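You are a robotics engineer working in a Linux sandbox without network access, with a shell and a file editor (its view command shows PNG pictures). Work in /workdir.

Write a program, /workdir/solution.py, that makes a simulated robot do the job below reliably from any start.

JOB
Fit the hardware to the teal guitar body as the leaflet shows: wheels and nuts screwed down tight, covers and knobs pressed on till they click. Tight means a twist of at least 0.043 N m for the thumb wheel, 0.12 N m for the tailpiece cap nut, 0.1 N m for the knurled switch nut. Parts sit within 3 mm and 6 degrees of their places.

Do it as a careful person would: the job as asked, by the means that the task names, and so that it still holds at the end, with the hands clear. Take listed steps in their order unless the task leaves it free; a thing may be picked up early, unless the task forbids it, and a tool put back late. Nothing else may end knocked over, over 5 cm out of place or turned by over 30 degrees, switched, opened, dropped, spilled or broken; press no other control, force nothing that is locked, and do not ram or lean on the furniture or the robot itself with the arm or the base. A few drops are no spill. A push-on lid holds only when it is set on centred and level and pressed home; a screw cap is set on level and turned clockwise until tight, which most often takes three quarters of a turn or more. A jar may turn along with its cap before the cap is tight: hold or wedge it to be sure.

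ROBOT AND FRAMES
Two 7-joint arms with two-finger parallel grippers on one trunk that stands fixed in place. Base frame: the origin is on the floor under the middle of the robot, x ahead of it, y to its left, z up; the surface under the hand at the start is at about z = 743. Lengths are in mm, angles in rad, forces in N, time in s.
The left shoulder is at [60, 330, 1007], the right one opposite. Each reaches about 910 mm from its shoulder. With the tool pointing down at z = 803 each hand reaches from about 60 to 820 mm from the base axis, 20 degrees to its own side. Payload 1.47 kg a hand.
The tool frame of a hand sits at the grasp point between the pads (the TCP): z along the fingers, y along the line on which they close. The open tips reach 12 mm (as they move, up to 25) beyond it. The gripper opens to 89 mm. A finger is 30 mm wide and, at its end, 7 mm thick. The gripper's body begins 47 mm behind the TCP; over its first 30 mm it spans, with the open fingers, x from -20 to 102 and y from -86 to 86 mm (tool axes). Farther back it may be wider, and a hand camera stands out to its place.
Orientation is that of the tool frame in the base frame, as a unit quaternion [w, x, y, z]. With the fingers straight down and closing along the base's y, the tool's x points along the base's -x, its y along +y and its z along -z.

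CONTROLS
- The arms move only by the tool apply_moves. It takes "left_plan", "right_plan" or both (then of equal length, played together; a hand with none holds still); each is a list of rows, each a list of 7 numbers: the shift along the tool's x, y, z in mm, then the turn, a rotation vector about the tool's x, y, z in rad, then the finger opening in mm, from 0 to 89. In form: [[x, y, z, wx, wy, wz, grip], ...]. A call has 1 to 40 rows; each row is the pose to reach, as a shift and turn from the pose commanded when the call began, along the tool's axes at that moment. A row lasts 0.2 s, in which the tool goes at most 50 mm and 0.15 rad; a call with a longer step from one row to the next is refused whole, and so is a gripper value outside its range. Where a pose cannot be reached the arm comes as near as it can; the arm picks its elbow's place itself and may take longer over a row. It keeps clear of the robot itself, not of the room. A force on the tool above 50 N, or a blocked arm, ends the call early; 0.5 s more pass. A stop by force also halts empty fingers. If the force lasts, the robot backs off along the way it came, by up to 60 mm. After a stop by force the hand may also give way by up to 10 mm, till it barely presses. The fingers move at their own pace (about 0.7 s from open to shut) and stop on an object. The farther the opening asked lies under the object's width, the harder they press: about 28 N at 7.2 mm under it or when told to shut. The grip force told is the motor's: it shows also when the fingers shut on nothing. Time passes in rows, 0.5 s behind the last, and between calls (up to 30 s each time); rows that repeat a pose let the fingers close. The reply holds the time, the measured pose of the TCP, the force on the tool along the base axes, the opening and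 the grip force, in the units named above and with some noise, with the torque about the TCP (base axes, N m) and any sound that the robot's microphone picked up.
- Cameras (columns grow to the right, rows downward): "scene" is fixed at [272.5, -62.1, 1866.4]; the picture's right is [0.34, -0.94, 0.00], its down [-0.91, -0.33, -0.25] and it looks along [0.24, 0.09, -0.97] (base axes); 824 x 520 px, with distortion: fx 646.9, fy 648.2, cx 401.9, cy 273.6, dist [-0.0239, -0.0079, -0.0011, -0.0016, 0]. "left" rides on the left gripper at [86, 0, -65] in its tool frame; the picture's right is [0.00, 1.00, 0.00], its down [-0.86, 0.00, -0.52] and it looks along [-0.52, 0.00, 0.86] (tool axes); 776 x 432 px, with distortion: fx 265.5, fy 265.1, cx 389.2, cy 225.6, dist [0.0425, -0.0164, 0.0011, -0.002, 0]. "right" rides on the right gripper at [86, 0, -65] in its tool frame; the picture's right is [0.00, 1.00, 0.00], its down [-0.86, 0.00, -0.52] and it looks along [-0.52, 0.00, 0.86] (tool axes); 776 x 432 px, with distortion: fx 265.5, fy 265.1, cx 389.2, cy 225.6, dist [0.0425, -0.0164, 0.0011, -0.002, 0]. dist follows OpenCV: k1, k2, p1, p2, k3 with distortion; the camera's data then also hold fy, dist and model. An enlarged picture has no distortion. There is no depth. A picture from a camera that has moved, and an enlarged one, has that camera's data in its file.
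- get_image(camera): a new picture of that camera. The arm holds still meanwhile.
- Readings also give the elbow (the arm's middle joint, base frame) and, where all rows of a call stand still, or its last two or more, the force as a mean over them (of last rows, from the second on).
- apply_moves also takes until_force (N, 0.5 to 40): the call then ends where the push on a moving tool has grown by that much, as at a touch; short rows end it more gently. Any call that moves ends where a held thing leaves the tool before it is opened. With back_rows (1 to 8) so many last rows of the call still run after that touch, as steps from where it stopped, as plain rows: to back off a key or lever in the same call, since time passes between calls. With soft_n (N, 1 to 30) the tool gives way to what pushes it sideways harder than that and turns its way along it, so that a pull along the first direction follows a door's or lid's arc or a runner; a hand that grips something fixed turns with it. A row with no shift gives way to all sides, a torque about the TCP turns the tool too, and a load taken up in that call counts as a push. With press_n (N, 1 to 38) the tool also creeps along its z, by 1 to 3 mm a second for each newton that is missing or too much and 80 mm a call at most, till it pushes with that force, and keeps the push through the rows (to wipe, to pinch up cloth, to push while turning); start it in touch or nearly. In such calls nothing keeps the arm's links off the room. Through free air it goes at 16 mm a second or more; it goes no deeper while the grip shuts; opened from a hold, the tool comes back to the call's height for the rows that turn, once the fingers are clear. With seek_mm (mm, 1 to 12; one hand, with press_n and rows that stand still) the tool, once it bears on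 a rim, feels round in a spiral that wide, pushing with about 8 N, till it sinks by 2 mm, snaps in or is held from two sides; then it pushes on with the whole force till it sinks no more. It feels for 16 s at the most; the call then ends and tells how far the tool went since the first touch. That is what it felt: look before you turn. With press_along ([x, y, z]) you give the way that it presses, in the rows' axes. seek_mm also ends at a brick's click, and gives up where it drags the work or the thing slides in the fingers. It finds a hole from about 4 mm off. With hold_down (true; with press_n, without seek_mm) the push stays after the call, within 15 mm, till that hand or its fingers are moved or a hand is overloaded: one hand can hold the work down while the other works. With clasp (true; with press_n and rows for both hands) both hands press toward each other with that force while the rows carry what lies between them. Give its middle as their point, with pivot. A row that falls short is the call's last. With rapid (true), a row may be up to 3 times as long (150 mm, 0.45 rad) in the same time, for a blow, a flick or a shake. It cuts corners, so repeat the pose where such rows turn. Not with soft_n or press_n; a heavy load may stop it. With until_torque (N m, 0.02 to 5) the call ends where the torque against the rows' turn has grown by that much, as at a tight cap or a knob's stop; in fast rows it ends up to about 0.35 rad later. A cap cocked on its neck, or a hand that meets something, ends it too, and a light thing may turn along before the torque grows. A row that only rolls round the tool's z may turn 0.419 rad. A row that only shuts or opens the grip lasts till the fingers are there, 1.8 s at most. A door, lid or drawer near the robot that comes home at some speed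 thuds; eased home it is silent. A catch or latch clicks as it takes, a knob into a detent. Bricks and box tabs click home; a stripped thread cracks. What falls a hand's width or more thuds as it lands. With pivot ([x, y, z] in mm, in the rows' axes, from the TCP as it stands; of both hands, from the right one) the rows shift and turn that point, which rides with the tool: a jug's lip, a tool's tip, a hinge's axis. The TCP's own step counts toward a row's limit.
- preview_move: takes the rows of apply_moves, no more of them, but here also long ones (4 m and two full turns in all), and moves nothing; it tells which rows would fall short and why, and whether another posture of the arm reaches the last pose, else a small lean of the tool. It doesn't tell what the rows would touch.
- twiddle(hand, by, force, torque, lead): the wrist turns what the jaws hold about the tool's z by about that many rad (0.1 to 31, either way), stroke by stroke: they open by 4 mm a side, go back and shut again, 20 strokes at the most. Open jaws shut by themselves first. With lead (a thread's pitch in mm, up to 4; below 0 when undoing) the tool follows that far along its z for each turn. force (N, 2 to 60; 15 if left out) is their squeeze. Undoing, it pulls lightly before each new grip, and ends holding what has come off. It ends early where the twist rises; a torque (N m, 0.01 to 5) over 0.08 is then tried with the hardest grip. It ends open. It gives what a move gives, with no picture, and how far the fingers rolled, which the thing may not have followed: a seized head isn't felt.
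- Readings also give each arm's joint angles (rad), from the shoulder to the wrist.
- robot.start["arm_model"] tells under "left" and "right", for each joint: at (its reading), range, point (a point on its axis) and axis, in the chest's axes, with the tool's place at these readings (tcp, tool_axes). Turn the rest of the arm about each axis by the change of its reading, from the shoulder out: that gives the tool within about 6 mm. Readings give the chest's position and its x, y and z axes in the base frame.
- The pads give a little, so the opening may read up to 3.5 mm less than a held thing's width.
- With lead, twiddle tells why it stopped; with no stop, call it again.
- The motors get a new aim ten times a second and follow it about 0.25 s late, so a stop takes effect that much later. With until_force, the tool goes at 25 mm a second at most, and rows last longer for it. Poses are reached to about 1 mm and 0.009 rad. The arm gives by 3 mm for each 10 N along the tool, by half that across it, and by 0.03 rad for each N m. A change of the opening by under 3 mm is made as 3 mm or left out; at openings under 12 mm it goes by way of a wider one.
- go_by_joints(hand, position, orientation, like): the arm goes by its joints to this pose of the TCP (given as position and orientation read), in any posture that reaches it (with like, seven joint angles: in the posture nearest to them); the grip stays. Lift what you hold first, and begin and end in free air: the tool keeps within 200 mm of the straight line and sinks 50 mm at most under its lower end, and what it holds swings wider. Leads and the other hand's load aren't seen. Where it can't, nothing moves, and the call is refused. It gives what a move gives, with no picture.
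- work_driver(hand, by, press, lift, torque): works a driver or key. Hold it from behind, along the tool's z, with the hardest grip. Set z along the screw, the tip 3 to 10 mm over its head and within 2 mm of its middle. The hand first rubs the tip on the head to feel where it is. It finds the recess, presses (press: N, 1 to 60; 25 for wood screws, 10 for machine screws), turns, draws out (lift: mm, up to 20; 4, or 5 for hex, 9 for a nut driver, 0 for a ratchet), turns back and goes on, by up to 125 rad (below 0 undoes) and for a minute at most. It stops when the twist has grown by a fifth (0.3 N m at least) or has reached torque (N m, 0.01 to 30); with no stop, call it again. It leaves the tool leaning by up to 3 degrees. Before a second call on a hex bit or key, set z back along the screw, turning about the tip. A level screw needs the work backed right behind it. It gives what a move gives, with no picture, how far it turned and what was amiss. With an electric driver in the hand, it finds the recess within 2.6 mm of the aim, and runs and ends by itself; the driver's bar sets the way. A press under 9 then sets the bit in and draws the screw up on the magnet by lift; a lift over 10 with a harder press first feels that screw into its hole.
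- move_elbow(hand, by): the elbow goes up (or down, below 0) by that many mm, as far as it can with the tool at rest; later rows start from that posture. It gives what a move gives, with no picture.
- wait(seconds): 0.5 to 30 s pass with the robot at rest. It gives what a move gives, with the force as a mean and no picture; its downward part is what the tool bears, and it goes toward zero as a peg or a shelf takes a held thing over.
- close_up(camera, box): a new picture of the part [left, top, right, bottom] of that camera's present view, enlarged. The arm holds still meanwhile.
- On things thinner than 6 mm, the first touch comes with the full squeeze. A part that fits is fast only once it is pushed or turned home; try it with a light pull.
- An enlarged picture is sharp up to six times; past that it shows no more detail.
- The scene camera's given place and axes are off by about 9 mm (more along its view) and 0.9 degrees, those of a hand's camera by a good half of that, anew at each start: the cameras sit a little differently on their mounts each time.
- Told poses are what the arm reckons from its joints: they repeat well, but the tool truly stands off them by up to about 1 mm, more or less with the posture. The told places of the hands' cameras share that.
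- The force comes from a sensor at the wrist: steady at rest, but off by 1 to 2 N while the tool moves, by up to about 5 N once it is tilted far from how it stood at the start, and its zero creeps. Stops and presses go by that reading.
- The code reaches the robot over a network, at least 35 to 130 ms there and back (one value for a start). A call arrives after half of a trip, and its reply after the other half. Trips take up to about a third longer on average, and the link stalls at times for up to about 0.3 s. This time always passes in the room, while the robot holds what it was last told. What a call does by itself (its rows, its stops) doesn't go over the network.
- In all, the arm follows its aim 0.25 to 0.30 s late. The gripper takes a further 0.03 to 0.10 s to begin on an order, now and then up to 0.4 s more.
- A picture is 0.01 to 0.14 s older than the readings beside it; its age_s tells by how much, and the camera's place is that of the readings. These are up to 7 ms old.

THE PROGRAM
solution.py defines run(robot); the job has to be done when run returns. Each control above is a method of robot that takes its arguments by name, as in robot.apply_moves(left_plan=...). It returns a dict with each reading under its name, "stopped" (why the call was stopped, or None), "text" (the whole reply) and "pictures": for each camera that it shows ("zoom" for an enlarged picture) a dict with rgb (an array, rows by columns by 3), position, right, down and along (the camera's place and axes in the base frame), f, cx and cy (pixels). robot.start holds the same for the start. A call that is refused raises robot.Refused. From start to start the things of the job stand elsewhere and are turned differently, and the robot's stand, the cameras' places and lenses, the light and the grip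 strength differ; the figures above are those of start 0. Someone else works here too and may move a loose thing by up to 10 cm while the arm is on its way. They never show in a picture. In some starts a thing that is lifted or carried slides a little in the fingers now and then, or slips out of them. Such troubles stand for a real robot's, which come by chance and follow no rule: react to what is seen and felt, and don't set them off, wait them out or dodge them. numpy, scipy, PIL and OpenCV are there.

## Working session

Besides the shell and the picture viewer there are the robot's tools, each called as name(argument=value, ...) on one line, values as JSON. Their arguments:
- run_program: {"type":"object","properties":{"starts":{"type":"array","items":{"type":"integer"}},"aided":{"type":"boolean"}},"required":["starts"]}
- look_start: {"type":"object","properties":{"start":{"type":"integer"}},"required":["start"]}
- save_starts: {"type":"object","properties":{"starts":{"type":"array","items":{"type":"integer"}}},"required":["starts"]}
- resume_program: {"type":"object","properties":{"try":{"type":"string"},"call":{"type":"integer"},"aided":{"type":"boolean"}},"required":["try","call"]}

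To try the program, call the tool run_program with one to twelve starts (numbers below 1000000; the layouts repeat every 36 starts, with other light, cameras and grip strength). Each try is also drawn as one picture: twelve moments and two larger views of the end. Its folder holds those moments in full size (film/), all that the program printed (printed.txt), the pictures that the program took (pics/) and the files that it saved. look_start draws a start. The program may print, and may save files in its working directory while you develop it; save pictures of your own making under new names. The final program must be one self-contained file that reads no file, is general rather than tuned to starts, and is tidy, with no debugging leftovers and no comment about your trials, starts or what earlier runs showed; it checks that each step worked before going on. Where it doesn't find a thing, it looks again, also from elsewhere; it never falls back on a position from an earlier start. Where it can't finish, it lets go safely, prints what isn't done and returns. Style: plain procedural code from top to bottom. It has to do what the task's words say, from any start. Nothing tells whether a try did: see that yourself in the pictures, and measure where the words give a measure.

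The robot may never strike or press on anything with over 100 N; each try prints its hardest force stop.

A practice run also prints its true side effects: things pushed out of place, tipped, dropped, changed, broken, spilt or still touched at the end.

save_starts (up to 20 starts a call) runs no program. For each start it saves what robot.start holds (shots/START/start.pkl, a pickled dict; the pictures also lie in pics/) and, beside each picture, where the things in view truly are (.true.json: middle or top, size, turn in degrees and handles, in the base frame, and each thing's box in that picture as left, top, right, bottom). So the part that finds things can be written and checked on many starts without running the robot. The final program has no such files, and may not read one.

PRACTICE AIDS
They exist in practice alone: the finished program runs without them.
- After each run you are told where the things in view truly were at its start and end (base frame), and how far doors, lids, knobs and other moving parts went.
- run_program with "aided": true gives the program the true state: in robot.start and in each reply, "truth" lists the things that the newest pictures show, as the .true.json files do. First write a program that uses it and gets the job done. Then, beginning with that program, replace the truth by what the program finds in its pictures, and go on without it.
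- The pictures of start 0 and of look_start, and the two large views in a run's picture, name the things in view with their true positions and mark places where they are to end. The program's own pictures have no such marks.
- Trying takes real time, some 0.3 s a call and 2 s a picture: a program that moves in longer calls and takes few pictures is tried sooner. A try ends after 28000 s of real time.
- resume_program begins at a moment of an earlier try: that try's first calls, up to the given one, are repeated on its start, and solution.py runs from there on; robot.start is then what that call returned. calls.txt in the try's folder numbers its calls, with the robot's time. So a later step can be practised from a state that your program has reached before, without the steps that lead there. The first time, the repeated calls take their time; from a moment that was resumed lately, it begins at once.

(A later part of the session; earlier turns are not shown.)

```bash
cd /workdir && cat p1.py p2.py
```

```text
"""Fit the hardware to the teal guitar body, in the leaflet's order.

Every thing is a small edge model. The hand cameras find it by matching that model, first in a
picture flattened onto the table, then in close-ups. Poses are 4 x 4 matrices; mm, rad, N.
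"""
from types import SimpleNamespace as Bag

import cv2
import numpy as np
from numpy.linalg import inv, norm, pinv
from scipy import fft
from scipy.optimize import least_squares
from scipy.spatial.transform import Rotation

UP = np.array([0.0, 0.0, 1.0])


# ---------------------------------------------------------------- geometry

def unit(v):
    return v / np.maximum(norm(v, axis=-1, keepdims=True), 1e-12)


def wrap(angle):
    return (angle + np.pi) % (2 * np.pi) - np.pi


def frame(place=(0, 0, 0), turn=(0, 0, 0)):
    T = np.eye(4)
    T[:3, :3] = cv2.Rodrigues(np.array(turn, float))[0]
    T[:3, 3] = place
    return T


def level(place, yaw=0.0):
    return frame(place, (0, 0, yaw))


def shifted(T, by):
    return frame(by) @ T


def apply(T, points):
    return np.asarray(points, float) @ T[:3, :3].T + T[:3, 3]


def turn_of(R):
    return Rotation.from_matrix(R[:3, :3]).as_rotvec()


def yaw_of(T):
    return np.arctan2(-T[0, 1], T[1, 1])


def tilt_of(T):
    return np.arccos(min(1.0, abs(T[2, 2])))


def apart(A, B):
    """Distance between two poses, seen from above."""
    return norm(A[:2, 3] - B[:2, 3])


def circle(radius=1.0, corners=32):
    a = np.arange(corners) * 2 * np.pi / corners
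    return radius * np.c_[np.cos(a), np.sin(a)]


def oblong(length, width, corner=0.0):
    out = []
    for k, (sx, sy) in enumerate([(1, 1), (-1, 1), (-1, -1), (1, -1)]):
        for a in (k + np.linspace(0, 1, 5 if corner else 1)) * np.pi / 2:
            out.append([sx * (length / 2 - corner) + corner * np.cos(a),
                        sy * (width / 2 - corner) + corner * np.sin(a)])
    return np.array(out)


# ---------------------------------------------------------------- edge models
# A shape has edge samples (point, direction, the normals of the two faces that meet there, and
# whether the edge is a crease or shows only as a silhouette) and convex solids that hide things.

def samples(a, b, face1, face2, crease, spacing):
    n = max(1, round(norm(b - a) / spacing))
    return [[*(a + (b - a) * (i + 0.5) / n), *unit(b - a), *face1, *face2, crease] for i in range(n)]


def loft(outline, levels, at=(0, 0), rims=None, spacing=2.0):
    """An outline swept upward through (scale, z) levels; rims lists the levels with a clear edge."""
    rings = [np.c_[outline * scale + at, np.full(len(outline), z)] for scale, z in levels]
    n = len(outline)
    edges, solids, faces = [], [], [np.tile(-UP, (n, 1))]
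    for low, high in zip(rings, rings[1:]):
        side = unit(np.cross(np.roll(low, -1, 0) - low, high - low))
        faces.append(side)
        solids.append(np.r_[np.c_[side, (side * low).sum(1)], [[0, 0, 1, high[0, 2]], [0, 0, -1, -low[0, 2]]]])
        for i in range(n):
            edges += samples(low[i], high[i], side[i - 1], side[i], False, spacing)
    faces.append(np.tile(UP, (n, 1)))
    for k in range(len(rings)) if rims is None else rims:
        for i in range(n):
            edges += samples(rings[k][i], rings[k][(i + 1) % n], faces[k][i], faces[k + 1][i], True, spacing)
    return Bag(edges=np.array(edges), solids=solids)


def turned(levels, at=(0, 0), rims=None):
    return loft(circle(corners=32 if levels[0][0] > 5 else 16), levels, at, rims)


def block(length, width, bottom, top, at=(0, 0), corner=0.0, rims=None, spacing=2.0):
    return loft(oblong(length, width, corner), [(1, bottom), (1, top)], at, rims, spacing)


def mark(outline, z, at=(0, 0), spacing=2.0):
    """A line drawn on a level face, or the mouth of a hole in it."""
    ring = np.c_[outline + at, np.full(len(outline), z)]
    edges = [e for a, b in zip(ring, np.roll(ring, -1, 0)) for e in samples(a, b, UP, UP, True, spacing)]
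    return Bag(edges=np.array(edges), solids=[])


def hole(radius, z, at=(0, 0)):
    return mark(circle(radius, 32 if radius > 5 else 16), z, at)


def joined(*shapes):
    return Bag(edges=np.concatenate([s.edges for s in shapes]), solids=[p for s in shapes for p in s.solids])


def carried(shape, T):
    edges = shape.edges.copy()
    edges[:, :12] = (edges[:, :12].reshape(-1, 4, 3) @ T[:3, :3].T).reshape(-1, 12)
    edges[:, :3] += T[:3, 3]
    normals = [s[:, :3] @ T[:3, :3].T for s in shape.solids]
    return Bag(edges=edges, solids=[np.c_[n, s[:, 3] + n @ T[:3, 3]] for n, s in zip(normals, shape.solids)])


# ---------------------------------------------------------------- the things of the job
# A part's origin is the middle of its underside, with x along its length.

STRINGS = np.arange(6) - 2.5
KNOB = joined(turned([(12.5, 0), (12.45, 12.4), (10.2, 14.1)], rims=(0, 1)), hole(7.05, 14.1))
PARTS = {
    "thumb wheel": Bag(
        length=19, width=19, height=7, face=7,
        shape=joined(turned([(9.3, 3), (9.3, 7)]), hole(2.2, 7))),
    "saddle bridge": Bag(
        length=88, width=13, height=11.5, face=9.5,
        shape=joined(block(87.6, 12.8, 0, 8.8), hole(2.57, 8.8, (-37, 0)), hole(2.57, 8.8, (37, 0)),
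                     *[block(9.3, 4.4, 8.8, 11.1, (10.25 * k, 0), rims=(1,)) for k in STRINGS])),
    "tailpiece": Bag(
        length=102, width=18, height=12, face=4.8,
        shape=joined(block(101.9, 17.9, 0, 4.8), hole(4.65, 4.8, (-41, 0)), hole(4.65, 4.8, (41, 0)),
                     Bag(edges=np.zeros((0, 13)), solids=block(61, 12, 4.8, 10.5).solids))),
    "cap nut": Bag(
        length=17, width=17, height=15, face=13,
        shape=turned([(8.4, 0), (8.5, 13)])),
    "switch ring": Bag(
        length=33, width=33, height=1.7, face=1.7,
        shape=joined(turned([(16.55, 0), (16.55, 1.7)], rims=(1,)), hole(6.38, 1.7))),
    "switch nut": Bag(
        length=19.5, width=19.5, height=6.1, face=6.1,
        shape=joined(turned([(9.55, 0), (9.55, 6.1)], rims=(1,)), hole(6.3, 6.1))),
    "pickup": Bag(
        length=85, width=35, height=23, face=21.5,
        shape=joined(Bag(edges=np.zeros((0, 13)), solids=block(84, 34, 0, 8).solids),
                     block(80.1, 29, 19.7, 20.7, rims=(1,)), *[hole(2.35, 23, (10 * k, 0)) for k in STRINGS])),
    "cover": Bag(
        length=86, width=35.2, height=14, face=14,
        shape=joined(block(86, 35.2, 0, 14, corner=5), *[hole(2.44, 14, (10 * k, 0)) for k in STRINGS])),
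    "gold knob": Bag(length=25, width=25, height=14.1, face=13.3, shape=KNOB),
    "black knob": Bag(length=25, width=25, height=14.1, face=13.3, shape=KNOB),
}

# The body's origin is the middle of the bridge cavity's mouth, with y toward the tail.
BODY_HEIGHT = 45.4
OUTLINE = np.array([
    (0, 231), (-45, 229), (-89, 220), (-120, 201), (-140, 178), (-153, 150), (-160, 112), (-157, 80),
    (-145, 52), (-127, 25), (-108, -3), (-100, -30), (-104, -58), (-118, -92), (-126, -125), (-120, -148),
    (-104, -161), (-88, -158), (-75, -139), (-60, -129), (-45, -133), (-39, -150), (-37, -172), (-28, -185),
    (0, -188), (28, -185), (37, -172), (41, -153), (52, -147), (68, -152), (77, -172), (84, -193),
    (98, -197), (115, -191), (126, -170), (130, -143), (125, -112), (106, -63), (103, -40), (115, -7),
    (130, 15), (146, 42), (156, 68), (160, 100), (158, 126), (150, 158), (131, 188), (100, 208), (67, 222)], float)
POSTS = [(-37, 53), (37, 53)]
STUDS = [(-41, 105), (41, 105)]
POTS = [(-72, 186), (-107, 148), (-118, 99), (-105, 50)]
CAVITIES = [(0, 0), (0, -90)]
CAVITY, CAVITY_DEPTH = (85.9, 35.6), 10
SWITCH = (82, -94)
CLEARING = (45, 172)  # a bare stretch of the top, where a part can be laid aside
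FITTINGS = {
    **{at: turned([(2, 0), (2, 6.7), (1.7, 6.9), (1.7, 17.8), (0.7, 19)], at, (0, 2, 3, 4)) for at in POSTS},
    **{at: joined(turned([(7.2, 0), (7.2, 1.6), (6.4, 2.3)], at, (1,)),
                  turned([(4, 2.3), (4, 13.2), (3, 16)], at, (2,))) for at in STUDS},
    **{at: joined(loft(circle(corners=6), [(6.8, 0), (6.8, 1.25), (6.13, 2.3)], at, (1,)),
                  turned([(3, 2.3), (3, 10.3), (1.87, 11.6)], at, (1,))) for at in POTS},
    **{at: mark(oblong(*CAVITY), 0, at) for at in CAVITIES},
    SWITCH: joined(turned([(6, 0), (6, 6.8), (4.5, 8.5)], SWITCH, (1, 2)),
                   turned([(2, 8.5), (2, 14), (3.5, 24), (3.5, 28.4), (1.5, 30)], SWITCH, (3,))),
}
NECK_POCKET = mark(oblong(54, 45), 0, (0, -153.5))

# Grips: the width between the pads, and how low and how high above the underside the finger tips may be.
GRIPS = {
    "thumb wheel": Bag(width=18.6, low=1.2, high=4.4),
    "saddle bridge": Bag(width=12.8, low=1.5, high=5),
    "tailpiece": Bag(width=17.9, low=1, high=2.8),
    "cap nut": Bag(width=16.9, low=4, high=8.5),
    "switch ring": Bag(width=33.1, low=-2.2, high=0.8),
    "switch nut": Bag(width=19.1, low=0.8, high=3.4),
    "pickup": Bag(width=29, low=14, high=16.5),
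    "cover": Bag(width=35.2, low=4.5, high=9.5),
    "gold knob": Bag(width=25, low=4, high=8.5),
    "black knob": Bag(width=25, low=4, high=8.5),
}


def steps(kind, places, entry, taken, home, thread=None, clicks=False):
    """Heights of the part's underside: where it meets its seat, under which the seat has taken it, and at home."""
    return [Bag(kind=kind, at=at, entry=entry, taken=taken, home=home, thread=thread, clicks=clicks) for at in places]


STEPS = [
    *steps("thumb wheel", POSTS, 19, 6, 0.4, thread=Bag(lead=0.7, turns=5, torque=0.11, tips=1.4)),
    *steps("saddle bridge", [(0, 53)], 19, 10, 7.7),
    *steps("tailpiece", [(0, 105)], 16, 4.5, 2.5),
    *steps("cap nut", STUDS, 16, 16.8, 7.2, thread=Bag(lead=1.25, turns=7, torque=0.18, tips=8.5)),
    *steps("switch ring", [SWITCH], 30, 6.5, 0.2),
    *steps("switch nut", [SWITCH], 30, 9.5, 1.7, thread=Bag(lead=1, turns=6, torque=0.16, tips=1.5)),
    *steps("pickup", CAVITIES, 0, -7.5, -9.6),
    *steps("cover", CAVITIES, 13, 7, 0.3, clicks=True),
    *[step for kind, at in zip(("black knob", "gold knob") * 2, POTS) for step in steps(kind, [at], 11.6, 6, 2.3, clicks=True)],
]

MAT = Bag(length=343, width=469, height=3, shape=mark(oblong(343, 469), 3, spacing=8))
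BOARD = Bag(length=118, width=98, height=8, shape=mark(oblong(118, 98), 8, spacing=3))
PEGS = [(x, y) for x in (-42, -4.3, 4.3, 42) for y in (-26.3, 26.3)]
LEAFLET = Bag(width=423, height=301, lean=0.51)


# ---------------------------------------------------------------- the gripper

def tip_reach(opening):
    """How far the finger tips reach beyond the TCP; they swing on 55 mm links."""
    return np.sqrt(55 ** 2 - (opening / 2 - 8.935) ** 2) - 30.04


def gripper_boxes(opening):
    """Boxes (x0, x1, y0, y1, z0, z1) in the tool frame: both fingers first, then hand, camera and wrist."""
    y, tip = opening / 2, tip_reach(opening)
    finger = [(-12.5, 12.5, y, y + 7, tip - 43, tip), (-16, 16, y, y + 7, tip - 43, tip - 2.5),
              (-8, 8, y, y + 13, tip - 43, tip - 9), (-10, 10, y, y + 24, tip - 58, tip - 40),
              (-12, 12, y, y + 42, tip - 100, tip - 56)]
    mirrored = [(x0, x1, -y1, -y0, z0, z1) for x0, x1, y0, y1, z0, z1 in finger]
    return finger + mirrored + [(-26, 26, -48, 48, -120, -47), (-52, -26, -20, 20, -120, -63),
                                (26, 106, -18, 18, -100, -47), (-55, 55, -55, 55, -270, -120)]


def finger_solids(tool, opening):
    """The fingers, a little fat, as they hide things from their hand's camera."""
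    boxes = [block(x1 - x0 + 1, y1 - y0 + 0.6, z0, z1 + 0.5, ((x0 + x1) / 2, (y0 + y1) / 2), spacing=99)
             for x0, x1, y0, y1, z0, z1 in gripper_boxes(opening)[:10]]
    return carried(joined(*boxes), tool).solids


# ---------------------------------------------------------------- pictures

def view_of(picture):
    """A picture made ready for matching."""
    rgb, f = picture["rgb"], picture["f"]
    if "dist" in picture:
        K = np.array([[f, 0, picture["cx"]], [0, picture["fy"], picture["cy"]], [0, 0, 1]])
        square = K.copy()
        square[1, 1] = f
        rgb = cv2.undistort(rgb, K, np.array(picture["dist"]), None, square)
    told = frame(picture["position"], turn_of(np.c_[picture["right"], picture["down"], picture["along"]]))
    tones = cv2.GaussianBlur(np.sqrt(rgb.astype(np.float32) + 8), (0, 0), 1.0 if f > 400 else 0.7)
    return Bag(rgb=rgb, tones=tones, told=told, camera=told, f=f, blockers=[],
               centre=np.array([picture["cx"], picture["cy"]]), size=np.array(rgb.shape[1::-1]))


def project(view, points):
    q = apply(inv(view.camera), points)
    return q[..., :2] / np.maximum(q[..., 2:], 1.0) * view.f + view.centre


def in_picture(view, pixels, border=5):
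    return ((pixels > border) & (pixels < view.size - border)).all(-1)


def sample(image, pixels):
    pixels = np.clip(pixels, -9999, 9999).astype(np.float32)
    return cv2.remap(image, pixels[..., 0], pixels[..., 1], cv2.INTER_LINEAR, borderMode=cv2.BORDER_REPLICATE)


def hidden(points, eye, solids):
    out = np.zeros(len(points), bool)
    for planes in solids:
        gap = planes[:, 3] - 0.05 - points @ planes[:, :3].T
        rate = (eye - points) @ planes[:, :3].T
        t = gap / np.where(abs(rate) < 1e-9, 1e-9, rate)
        out |= np.where(rate < 0, t, 0).max(1) < np.where(rate >= 0, t, 1).min(1).clip(max=1)
    return out


def unblocked(view):
    """Which pixels the fingers leave free."""
    u, v = np.meshgrid(*(np.arange(2, n, 4) for n in view.size))
    rays = np.stack([u - view.centre[0], v - view.centre[1], np.full(u.shape, view.f)], -1) * 200 / view.f
    blocked = hidden(apply(view.camera, rays.reshape(-1, 3)), view.camera[:3, 3], view.blockers).reshape(u.shape)
    return cv2.resize(cv2.dilate(blocked.astype(np.uint8), np.ones((5, 5))), tuple(view.size)) == 0


def seen_edges(view, shape, T):
    """The edge samples of a shape at T that show in the view, in the shape's own frame."""
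    edges, eye = shape.edges, apply(inv(T), view.camera[:3, 3])
    ray = eye - edges[:, :3]
    front1, front2 = (ray * edges[:, 6:9]).sum(1) > 0, (ray * edges[:, 9:12]).sum(1) > 0
    edges = edges[np.where(edges[:, 12] > 0, front1 | front2, front1 ^ front2)]
    edges = edges[in_picture(view, project(view, apply(T, edges[:, :3])))]
    edges = edges[~hidden(edges[:, :3], eye, shape.solids)]
    return edges[~hidden(apply(T, edges[:, :3]), view.camera[:3, 3], view.blockers)]


def upper(edges):
    """Which samples border a face that looks upward. Those show best, also on bright metal."""
    return np.maximum(edges[:, 8], edges[:, 11]) > 0.4


def outline_in(view, edges, T):
    """Pixels and picture normals of edge samples."""
    pixels = project(view, apply(T, edges[:, :3]))
    along = unit(project(view, apply(T, edges[:, :3] + 0.1 * edges[:, 3:6])) - pixels)
    return pixels, along[:, ::-1] * [1, -1]


def nearest_edges(view, pixels, normals, reach):
    """For each pixel: how far along its normal the likeliest picture edge lies, and a weight for it."""
    steps = np.arange(-reach - 1, reach + 1.01, 0.5)
    line = pixels[:, None] + steps[None, :, None] * normals[:, None]
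    sideways = normals[:, None, ::-1] * [1, -1]
    profile = sum(sample(view.tones, line + k * sideways) for k in (-1.5, 0, 1.5)) / 3
    slope, steps = norm(profile[:, 2:] - profile[:, :-2], axis=2), steps[1:-1]
    middle = slope[:, 1:-1]
    peak = (middle >= slope[:, :-2]) & (middle > slope[:, 2:])
    k = np.argmax(peak * np.sqrt(middle) * np.exp(-0.7 * (steps[1:-1] / reach) ** 2), 1) + 1
    i = np.arange(len(pixels))
    a, b, c = slope[i, k - 1], slope[i, k], slope[i, k + 1]
    offset = steps[k] + np.clip(0.25 * (a - c) / np.minimum(a - 2 * b + c, -1e-6), -0.5, 0.5)
    return offset, np.clip((b * peak[i, k - 1] - 0.1) / 0.25, 0, 1)


def edge_field(tones, blur):
    """Edge direction as a doubled angle (so dark-to-light equals light-to-dark), of length 1 where clear."""
    gx, gy = cv2.Scharr(tones, -1, 1, 0, scale=1 / 32), cv2.Scharr(tones, -1, 0, 1, scale=1 / 32)
    xx, yy, xy = (cv2.GaussianBlur((a * b).sum(2), (0, 0), blur) for a, b in ((gx, gx), (gy, gy), (gx, gy)))
    return ((xx - yy + 2j * xy) / (xx + yy + 0.05 / blur)).astype(np.complex64)


# ---------------------------------------------------------------- matching

def flattened(view, z, box, cell):
    """The picture laid onto the plane at z (rows along x, columns along y), and where it is valid."""
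    x, y = np.meshgrid(np.arange(box[0], box[1], cell), np.arange(box[2], box[3], cell), indexing="ij")
    points = np.stack([x, y, np.full(x.shape, z)], -1)
    pixels = project(view, points)
    coarse = points[::4, ::4]
    blocked = hidden(coarse.reshape(-1, 3), view.camera[:3, 3], view.blockers).reshape(coarse.shape[:2])
    blocked = cv2.resize(cv2.dilate(blocked.astype(np.uint8), np.ones((3, 3))), x.shape[::-1])
    return Bag(view=view, z=z, origin=points[0, 0, :2], cell=cell, pixels=pixels,
               valid=in_picture(view, pixels, 3) & (blocked == 0))


def spectrum_of(flat):
    if not hasattr(flat, "spectrum"):
        field = edge_field(sample(flat.view.tones, flat.pixels), 0.8) * flat.valid
        flat.spectrum = fft.fft2(field, [fft.next_fast_len(n + 40) for n in field.shape])
    return flat.spectrum


def candidates(flat, shape, face, yaws, count, least):
    """Poses at which the shape's upper edges, lying face above the plane, match best."""
    spectrum, eye = spectrum_of(flat), flat.view.camera[:3, 3]
    grow = (eye[2] - flat.z) / (eye[2] - flat.z - face)
    edges = shape.edges[upper(shape.edges) & (shape.edges[:, 12] > 0) & (abs(shape.edges[:, 2] - face) < 2)]
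    rows, columns = flat.valid.shape
    best, best_yaw = np.zeros((rows, columns), np.float32), np.zeros((rows, columns))
    for yaw in yaws:
        spin = np.exp(1j * yaw)
        at = (edges[:, 0] + 1j * edges[:, 1]) * spin * grow / flat.cell
        kernel = np.zeros(spectrum.shape, np.complex64)
        np.add.at(kernel, (np.rint(at.real).astype(int) % kernel.shape[0], np.rint(at.imag).astype(int) % kernel.shape[1]),
                  np.conj((edges[:, 3] + 1j * edges[:, 4]) * spin) ** 2 / len(edges))
        score = fft.ifft2(spectrum * np.conj(fft.fft2(kernel))).real[:rows, :columns]
        best_yaw[score > best] = yaw
        best = np.maximum(best, score)
    window = 2 * round(6 / flat.cell) + 1
    peaks = np.argwhere((best > least) & (best == cv2.dilate(best, np.ones((window, window)))))
    found = []
    for i, j in sorted(peaks, key=lambda p: -best[p[0], p[1]])[:count]:
        place = eye[:2] + (flat.origin + flat.cell * np.array([i, j]) - eye[:2]) / grow
        found.append((float(best[i, j]), level((*place, flat.z), best_yaw[i, j])))
    return found


def best_of(view, shape, poses, blur):
    """The pose, of many alike, at which the shape's upper edges match the picture best."""
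    middle = poses[len(poses) // 2]
    edges = seen_edges(view, shape, middle)
    edges = edges[upper(edges)]
    if len(edges) < 8:
        return middle
    edges = edges[::1 + len(edges) // 150]
    normals = outline_in(view, edges, middle)[1]
    field = edge_field(view.tones, blur)
    pixels = project(view, edges[:, :3] @ poses[:, :3, :3].transpose(0, 2, 1) + poses[:, None, :3, 3])
    inside = in_picture(view, pixels)
    pixels = np.where(inside[..., None], pixels, 0).round().astype(int)
    match = (field[pixels[..., 1], pixels[..., 0]] * (normals[:, 0] - 1j * normals[:, 1]) ** 2).real
    return poses[np.argmax((match * inside).sum(1))]


def equations(view, edges, T, reach):
    """Picture misfit of the edges, its weights, and its derivatives by T's and the camera's own small motions."""
    pixels, normals = outline_in(view, edges, T)
    offset, weight = nearest_edges(view, pixels, normals, reach)
    to_camera = inv(view.camera) @ T
    q = apply(to_camera, edges[:, :3])
    by_point = np.c_[normals, -(normals * q[:, :2]).sum(1) / q[:, 2]] * view.f / q[:, 2:]
    by_shift = by_point @ to_camera[:3, :3]
    return offset, weight, np.c_[by_shift, np.cross(edges[:, :3], by_shift), -by_point, -np.cross(q, by_point)]


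def fit(views, shape, T, slack, reaches, expected=None, mount_slack=None):
    """Settle T on the edges of the views, searching them within each of reaches (mm) in turn.

    slack (mm and rad, in the shape's axes) tells how far T may well lie from expected. With mount_slack the
    camera's mount is settled too, and the views' cameras are corrected.
    """
    expected = T if expected is None else expected
    stiffness = 1 / np.r_[slack, [1e-6] * 6 if mount_slack is None else mount_slack] ** 2
    for k, reach in enumerate(reaches):
        if k % 3 == 0:
            shown = [seen_edges(view, shape, T) for view in views]
        rows, spreads = [], []
        for view, edges in zip(views, shown):
            if len(edges):
                pixels = max(2.5, reach * view.f / np.median(apply(inv(view.camera) @ T, edges[:, :3])[:, 2]))
                rows.append(equations(view, edges, T, pixels))
                spreads.append(np.full(len(edges), max(0.7, pixels / 5)))
        if not rows:
            break
        offset, weight, slopes = (np.concatenate(column) for column in zip(*rows))
        spread = np.concatenate(spreads)
        strays = [inv(expected) @ T, inv(views[0].told) @ views[0].camera]
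        stray = np.concatenate([np.r_[S[:3, 3], turn_of(S)] for S in strays])
        if mount_slack is None:
            stray[6:] = 0
        step = np.zeros(12)
        for width in (4, 3, 2, 1.5, 1, 1, 1):
            w = weight / (1 + ((offset - slopes @ step) / (spread * width)) ** 2) / 2.5 ** 2
            step = np.linalg.solve(slopes.T @ (slopes * w[:, None]) + np.diag(stiffness),
                                   slopes.T @ (w * offset) - stiffness * stray)
        T = T @ frame(step[:3], step[3:6])
        if mount_slack is not None:
            for view in views:
                view.camera = view.camera @ frame(step[6:9], step[9:])
    return T


def agreement(view, shape, T):
    """The share of the shape's upper edges in view that lie on picture edges, and how many are in view.

    Edges that run lengthwise and crosswise count alike, so that a mere line does not pass for a bar.
    """
    edges = seen_edges(view, shape, T)
    edges = edges[upper(edges)]
    if len(edges) < 8:
        return 0.0, 0
    pixels, normals = outline_in(view, edges, T)
    tolerance = max(1.0, 0.25 * view.f / norm(view.camera[:3, 3] - T[:3, 3]))
    offset, weight = nearest_edges(view, pixels, normals, 1.5 * tolerance + 1)
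    met, lengthwise = weight * (abs(offset) < tolerance), abs(edges[:, 3]) > abs(edges[:, 4])
    shares = [(met[group].sum() + 3 * met.mean()) / (group.sum() + 3) for group in (lengthwise, ~lengthwise)]
    return float(np.sqrt(shares[0] * shares[1])), len(edges)


def colour_at(view, T, points):
    pixels = project(view, apply(T, points))
    return np.median(sample(view.rgb, pixels[None])[0], axis=0).astype(float)
```

```bash
cd /workdir && cat p3.py
```

```text
# ---------------------------------------------------------------- the robot

S = Bag()  # all that is known so far; run() fills it
HANDS = ("left", "right")
SHOULDER = {"left": np.array([60.0, 330, 1007]), "right": np.array([60.0, -330, 1007])}
JOINT_SIGNS = {"left": np.array([-1, 1, -1, 1, -1, 1, -1]), "right": np.ones(7)}
FINGERS_DOWN = frame(turn=(0, np.pi, 0))
MOUNT_SLACK = np.array([5, 5, 5, 0.01, 0.01, 0.01])


class Setback(Exception):
    """A step did not work; its text says why."""


class NoWay(Setback):
    """The hand cannot get there; nothing has moved."""


class Stuck(Exception):
    """The job cannot go on; its text says why."""


def call(control, **arguments):
    try:
        reply = getattr(S.robot, control)(**arguments)
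    except S.robot.Refused as why:
        S.aimed = dict(S.tool)
        raise Setback(f"the robot refused: {why}") from why
    if "left_position" in reply:
        S.readings = reply
        S.tool = {hand: tool_in(reply, hand) for hand in HANDS}
    S.clicks += any(line.startswith("heard") and ("snap" in line or "click" in line) for line in reply["text"].split("\n"))
    return reply


def tool_in(reply, hand):
    w, x, y, z = reply[hand + "_orientation"]
    return frame(reply[hand + "_position"], Rotation.from_quat([x, y, z, w]).as_rotvec())


def width(hand):
    return S.readings[hand + "_grip_width"]


def force_on(hand):
    return np.array(S.readings[hand + "_wrist_force"])


def joint_angles(hand):
    return np.array(S.readings[hand + "_joint angles"])


def pointing_down(place, heading, pitch=0.0, roll=0.0):
    """A tool pose. The camera looks along heading; a positive pitch swings the fingers toward the camera's side."""
    return level(place, heading) @ FINGERS_DOWN @ frame(turn=(0, pitch, 0)) @ frame(turn=(roll, 0, 0))


def bearing(hand, T):
    return np.arctan2(*(T[:2, 3] - SHOULDER[hand][:2])[::-1])


def wrist_angle(hand, T):
    """The last joint's angle at T with the elbow up. It cannot pass half a turn."""
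    return wrap(bearing(hand, T) - yaw_of(T) - np.pi)


def within_reach(hand, T, spare=15):
    to_wrist = T[:3, 3] - 247 * T[:3, 2] - SHOULDER[hand]
    axial = to_wrist @ T[:3, 2]
    return 100 < np.hypot(axial, norm(to_wrist - axial * T[:3, 2]) - 76) < 649 - spare


def spin_to(hand, start, goal):
    """The hand's turn about the vertical from where it is to the goal, the way round that the wrist allows."""
    wrist = joint_angles(hand)[6] * JOINT_SIGNS[hand][6]
    spin = wrist + wrap(wrist_angle(hand, start) - wrist) - wrist_angle(hand, goal)
    return spin + wrap(bearing(hand, goal) - bearing(hand, start))


def between(A, B, step, spin=None):
    """Poses from A to B in rows of at most step mm, turning about the vertical by spin."""
    spin = wrap(yaw_of(B) - yaw_of(A)) if spin is None else spin
    rest = turn_of(inv(A) @ frame(turn=-spin * UP) @ B)
    n = int(max(1, np.ceil(norm(B[:3, 3] - A[:3, 3]) / step), np.ceil((abs(spin) + norm(rest)) / 0.135)))
    poses = []
    for share in np.arange(1, n + 1) / n:
        poses.append(frame(turn=share * spin * UP) @ A @ frame(turn=share * rest))
        poses[-1][:3, 3] = A[:3, 3] + share * (B[:3, 3] - A[:3, 3])
    return poses


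def play(hand, poses, **options):
    """Take the tool through the poses. Returns the last reply; it ends at the first stop.

    Rows count from the pose last commanded, which the robot does not tell: S.aimed keeps track of it.
    """
    origin = S.aimed[hand]
    for first in range(0, len(poses), 40):
        steps = [inv(origin) @ T for T in poses[first:first + 40]]
        rows = [[*map(float, T[:3, 3]), *map(float, turn_of(T)), float(S.opening[hand])] for T in steps]
        reply = call("apply_moves", **{hand + "_plan": rows}, **options)
        if reply["stopped"]:
            break
        origin = origin @ steps[-1]
    miss = inv(origin) @ S.tool[hand]
    if options and (reply["stopped"] or "press_n" in options):
        way = unit(steps[-1][:3, 3] if reply["stopped"] else np.array(options.get("press_along", UP)))
        S.aimed[hand] = origin @ frame(way * (way @ miss[:3, 3]))
    elif reply["stopped"] or norm(miss[:3, 3]) > 4 or norm(turn_of(miss)) > 0.04:
        S.aimed[hand] = S.tool[hand]
    else:
        share = 0 if options else 0.3 if norm(origin[:3, 3] - S.aimed[hand][:3, 3]) < 60 else 0.7
        S.aimed[hand] = origin @ frame(share * miss[:3, 3], share * turn_of(miss))
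    return reply


def move(hand, goal, step=40, rest=0, **options):
    start = S.aimed[hand]
    return play(hand, between(start, goal, step, spin_to(hand, start, goal)) + [goal] * rest, **options)


def rise(hand, by, step=8):
    return move(hand, shifted(S.aimed[hand], by * UP), step)


def pause(hand, rows=2):
    aimed = S.aimed[hand]
    if not play(hand, [aimed] * rows)["stopped"]:
        S.aimed[hand] = aimed


def settle_on(hand, goal, within=0.8):
    """Bring the tool to rest at the goal, a short way off. The arm skips tiny steps, so it hops to mend a miss."""
    poses = between(S.aimed[hand], goal, 12, spin_to(hand, S.aimed[hand], goal))
    for _ in range(4):
        if play(hand, poses + [goal])["stopped"]:
            raise Setback(f"the {hand} hand was stopped: {S.readings['stopped']}")
        miss = inv(goal) @ S.tool[hand]
        if norm(miss[:2, 3]) < within and norm(turn_of(miss)) < 0.012:
            return
        poses = between(S.aimed[hand], shifted(goal, 2 * UP), 12) + [goal]
    if norm(miss[:3, 3]) > 3 or norm(turn_of(miss)) > 0.04:
        raise Setback(f"the {hand} hand does not get where it should")


def set_opening(hand, opening):
    if opening != S.opening[hand]:
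        S.opening[hand] = opening
        pause(hand, 1)


def lower(hand, by, force=3.0, step=2):
    """Go straight down, but stop at a touch. Tells whether there was one."""
    return move(hand, shifted(S.aimed[hand], -by * UP), step, until_force=force)["stopped"] is not None


def look(hand, points=None):
    """A picture from the hand's camera: all of its view, or a close-up that holds the points."""
    if points is None:
        picture = call("get_image", camera=hand)["pictures"][hand]
    else:
        lens = S.lens[hand]
        lens.camera = S.tool[hand] @ S.mount[hand]
        pixels = project(lens, points)
        low, high = pixels.min(0).clip(0, lens.size), pixels.max(0).clip(0, lens.size)
        half = lens.size / 2 * np.clip(((high - low + 6) / lens.size).max(), 1 / 6, 1)
        middle = np.clip((low + high) / 2, half, lens.size - half)
        picture = call("close_up", camera=hand, box=[int(k) for k in (*(middle - half), *(middle + half))])["pictures"]["zoom"]
    return hand_view(hand, picture, S.tool[hand], width(hand))


def hand_view(hand, picture, tool, opening):
    """The camera's pose is taken from the tool's, so that what is seen and what is read agree."""
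    view = view_of(picture)
    view.tool, view.blockers = tool, finger_solids(tool, opening)
    view.told = view.camera = tool @ S.mount[hand]
    return view


def corners_of(kind, T, margin):
    """Points that a close-up of the part should hold."""
    part = PARTS[kind]
    outline = footprint(kind, margin)
    return apply(T, np.concatenate([np.c_[outline, np.full(len(outline), z)] for z in (0, part.height)]))


def is_round(kind):
    return PARTS[kind].length == PARTS[kind].width


def footprint(kind, margin=0.0):
    part = PARTS[kind]
    if is_round(kind):
        return circle(part.width / 2 + margin, 16)
    return oblong(part.length + 2 * margin, part.width + 2 * margin)


# ---------------------------------------------------------------- what stands in the way

MAP_ORIGIN, MAP_SIZE = np.array([100, -650]), np.array([1000, 1450])  # one cell per mm


def table_z():
    return S.body[2, 3] - BODY_HEIGHT


def cells(points):
    return np.clip(np.rint(points[..., :2] - MAP_ORIGIN), 0, MAP_SIZE - 1).astype(np.int32)


def raise_map(heights, T, outline, top):
    ring = cells(apply(T, np.c_[outline, np.zeros(len(outline))]))
    low, high = ring.min(0), ring.max(0) + 1
    patch = heights[low[0]:high[0], low[1]:high[1]]
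    inside = cv2.fillPoly(np.zeros(patch.shape, np.uint8), [np.ascontiguousarray((ring - low)[:, ::-1])], 1)
    patch[inside > 0] = np.maximum(patch[inside > 0], top)


def ground_map():
    """Heights of what a part can lie on: table, mat, peg board and body."""
    heights = np.full(MAP_SIZE, table_z(), np.float32)
    for T, thing in ((S.mat, MAT), (S.board, BOARD)):
        if T is not None:
            raise_map(heights, T, oblong(thing.length, thing.width), table_z() + thing.height)
    floor = heights.copy()
    raise_map(heights, S.body, OUTLINE, S.body[2, 3])
    for at in CAVITIES:
        raise_map(floor, S.body, oblong(*CAVITY) + at, S.body[2, 3] - CAVITY_DEPTH)
    return np.where(floor > table_z() + 20, floor, heights)


def obstacle_map(without=None):
    """Heights of everything that is known, but for one part."""
    if S.body is None:
        return np.full(MAP_SIZE, 850, np.float32)
    heights = ground_map()
    for at, fitting in FITTINGS.items():
        if fitting.solids:
            raise_map(heights, S.body, circle(7.2) + at, S.body[2, 3] + fitting.edges[:, 2].max() + 1)
    for at in PEGS if S.board is not None else []:
        raise_map(heights, S.board, circle(3) + at, table_z() + BOARD.height + 5)
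    for part in S.loose + S.fitted:
        if part is not without:
            T = pose_of(part)
            raise_map(heights, T, footprint(part.kind), corners_of(part.kind, T, 0)[:, 2].max())
    if S.leaflet is not None:
        depth = LEAFLET.height * np.sin(LEAFLET.lean)
        for x in np.arange(0, depth, 5):
            strip = oblong(depth + 60 - x, LEAFLET.width + 16) + ((depth + 60 + x) / 2 - 8, 0)
            raise_map(heights, S.leaflet, strip, table_z() + (x + 5) / np.tan(LEAFLET.lean))
    heights[:, cells(np.array([0, S.wall - 8]))[1]:] = 2000
    return heights


def pose_of(part):
    return part.pose if part.on_body is None else S.body @ part.on_body


def widened(heights, margin):
    return cv2.dilate(heights, cv2.getStructuringElement(cv2.MORPH_ELLIPSE, (2 * margin + 1,) * 2))


def gripper_points(opening):
    """Points spread over the undersides of the gripper's boxes, and up the wrist."""
    points = []
    for x0, x1, y0, y1, z0, z1 in gripper_boxes(opening):
        step = 3.5 if z1 > 0 else 9
        xs, ys = (np.linspace(a, b, 2 + int((b - a) / step)) for a, b in ((x0, x1), (y0, y1)))
        points += [(x, y, z1) for x in xs for y in ys] + [(x, y, z0) for x in (x0, x1) for y in (y0, y1)]
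    return np.array(points)


def headroom(heights, T, points):
    """How far the points, carried by T, could sink before they meet something."""
    points = apply(T, points)
    at = cells(points)
    return float((points[:, 2] - heights[at[:, 0], at[:, 1]]).min())


def carried_points(hand, opening):
    """Points over the gripper and what it holds."""
    points = [gripper_points(width(hand))]
    if S.held[hand] is None:
        return np.concatenate(points + [gripper_points(opening)])
    outline = footprint(S.held[hand].kind)
    rim = [a + (b - a) * share for a, b in zip(outline, np.roll(outline, 1, 0)) for share in np.arange(8) / 8]
    return np.concatenate(points + [apply(S.in_hand[hand], np.c_[rim, np.zeros(len(rim))])])


# ---------------------------------------------------------------- ways for the arm

def arm_at(hand, angles):
    """The joints' places and axes, and the tool's pose, at these joint angles."""
    model, T = S.arm_model[hand], S.chest
    places, axes = [], []
    for point, axis, angle in zip(np.array(model["point"]), np.array(model["axis"]), angles - model["at"]):
        places.append(apply(T, point))
        axes.append(T[:3, :3] @ axis)
        T = T @ frame(point, axis * angle) @ frame(-point)
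    return np.array(places), np.array(axes), T @ frame(model["tcp"], turn_of(np.transpose(model["tool_axes"])))


def wall_gap(places, axes):
    """How far the housings of elbow and wrist stand off the wall."""
    return S.wall - max(places[3, 1] + 75 * abs(axes[3, 1]) + 55, places[5, 1] + 60 * abs(axes[5, 1]) + 45)


def rehearse(hand, poses):
    """The least gap to the wall as the arm follows the poses, and its last joint angles; None if it cannot."""
    angles = joint_angles(hand)
    low, high = np.transpose(S.arm_model[hand]["range"])
    low, high = np.minimum(low + 0.15, angles - 0.03), np.maximum(high - 0.15, angles + 0.03)
    gaps = []
    for goal in poses:
        if not within_reach(hand, goal, spare=4):
            return None
        for _ in range(2):
            places, axes, T = arm_at(hand, angles)
            miss = np.r_[goal[:3, 3] - T[:3, 3], turn_of(goal @ inv(T))]
            angles = angles + pinv(np.c_[np.cross(axes, T[:3, 3] - places), axes].T) @ miss
        if (angles < low).any() or (angles > high).any():
            return None
        gaps.append(wall_gap(places, axes))
    return min(gaps), angles


# Each schedule lists stops: the place (start, halfway, goal) and the share of the hand's turn made by then.
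SCHEDULES = ([(1, 0.5)], [(0, 1), (1, 1)], [(1, 0), (1, 1)], [(1, 0), (2, 0)])


def way_to(hand, goal, heights, points):
    """Poses that rise clear of everything, cross to above the goal and come down on it; or None."""
    start = S.aimed[hand]
    spin = spin_to(hand, start, goal)
    rest = turn_of(inv(start) @ frame(turn=-spin * UP) @ goal)
    middle = (start[:3, 3] + goal[:3, 3]) / 2
    least_gap = min(15, wall_gap(*arm_at(hand, joint_angles(hand))[:2]) - 3)
    ways = []
    for detour in (0, 70, 140):
        places = [start[:3, 3], middle + detour * unit(np.r_[500, SHOULDER[hand][1] / 2, middle[2]] - middle), goal[:3, 3]]
        for schedule in SCHEDULES:
            stops = [(0, 0), *schedule, (2, 1)]
            poses = [frame(turn=share * spin * UP) @ start @ frame(turn=share * rest) for _, share in stops]
            poses = [shifted(T, places[k] - T[:3, 3]) for T, (k, _) in zip(poses, stops)]
            legs = list(zip(poses, poses[1:], np.diff([share for _, share in stops]) * spin))
            z = max(T[2, 3] + 10 - headroom(heights, T, points) for A, B, turn in legs for T in [A] + between(A, B, 12, turn))
            path = [start] + [T for A, B, turn in legs for T in between(A, B, 45, turn)]
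            path = [shifted(T, max(0, z - T[2, 3]) * UP) for T in path]
            ascent = between(start, path[0], 25) if z > start[2, 3] + 1 else []
            descent = between(path[-1], goal, 20) if z > goal[2, 3] + 1 else []
            outcome = rehearse(hand, ascent + path[1:] + descent) if z < 1300 else None
            if outcome is not None and outcome[0] > least_gap:
                cost = max(z, min(start[2, 3], goal[2, 3]) + 40) + 2 * len(path) + 3 * max(0, 35 - outcome[0])
                ways.append((cost + 60 * abs(outcome[1][2]), ascent, path[1:] + descent))
        if ways and min(len(ascent) for _, ascent, _ in ways) < 6:
            break
    return min(ways, key=lambda way: way[0])[1:] if ways else None


def travel(hand, goals, opening=None):
    """Go to the first of the goals to which there is a way, and tell which that is."""
    opening = S.opening[hand] if opening is None else opening
    heights, points = widened(obstacle_map(), 10), carried_points(hand, opening)
    for k, goal in enumerate(goals):
        way = way_to(hand, goal, heights, points)
        if way is not None:
            break
    else:
        raise NoWay(f"the {hand} hand has no free way")
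    ascent, onward = way
    if opening != S.opening[hand] and ascent:
        play(hand, ascent)
        ascent = []
    S.opening[hand] = opening
    reply = play(hand, ascent + onward + [goal] * 2)
    if reply["stopped"]:
        raise Setback(f"the {hand} hand was stopped on its way: {reply['stopped']}")
    if norm(S.tool[hand][:3, 3] - goal[:3, 3]) > 6 or norm(turn_of(inv(goal) @ S.tool[hand])) > 0.06:
        raise Setback(f"the {hand} hand does not get where it should")
    return k


def any_heading(hand, place, pitch=0.0):
    """Tool poses at a place, the one with the wrist in the middle of its range first."""
    ahead = bearing(hand, frame(place)) + np.pi
    return [pointing_down(place, ahead + turn, pitch) for turn in (0, 0.8, 1.6, -0.8)]


def square_elbow(hand):
    """The elbow drifts round as the hand turns here and there. Bring it back over the shoulder."""
    travel(hand, any_heading(hand, (490, SHOULDER[hand][1] / 2, 1020)))
    T, like = S.tool[hand], joint_angles(hand)
    like[[0, 2, 4]] = like[0] + like[2], 0, 0
    x, y, z, w = Rotation.from_matrix(T[:3, :3]).as_quat()
    call("go_by_joints", hand=hand, position=T[:3, 3].tolist(), orientation=[w, x, y, z], like=like.tolist())
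    S.aimed[hand] = S.tool[hand]


def park(hand):
    """Put the hand out of the other's way, high above its own side of the table."""
    place = np.array([430, SHOULDER[hand][1], 1270])
    if norm(S.tool[hand][:3, 3] - place) > 20:
        travel(hand, any_heading(hand, place))


def other(hand):
    return "left" if hand == "right" else "right"


def use(hand):
    park(other(hand))
    if abs(joint_angles(hand)[2]) > 0.6 and S.held[hand] is None:
        square_elbow(hand)
```

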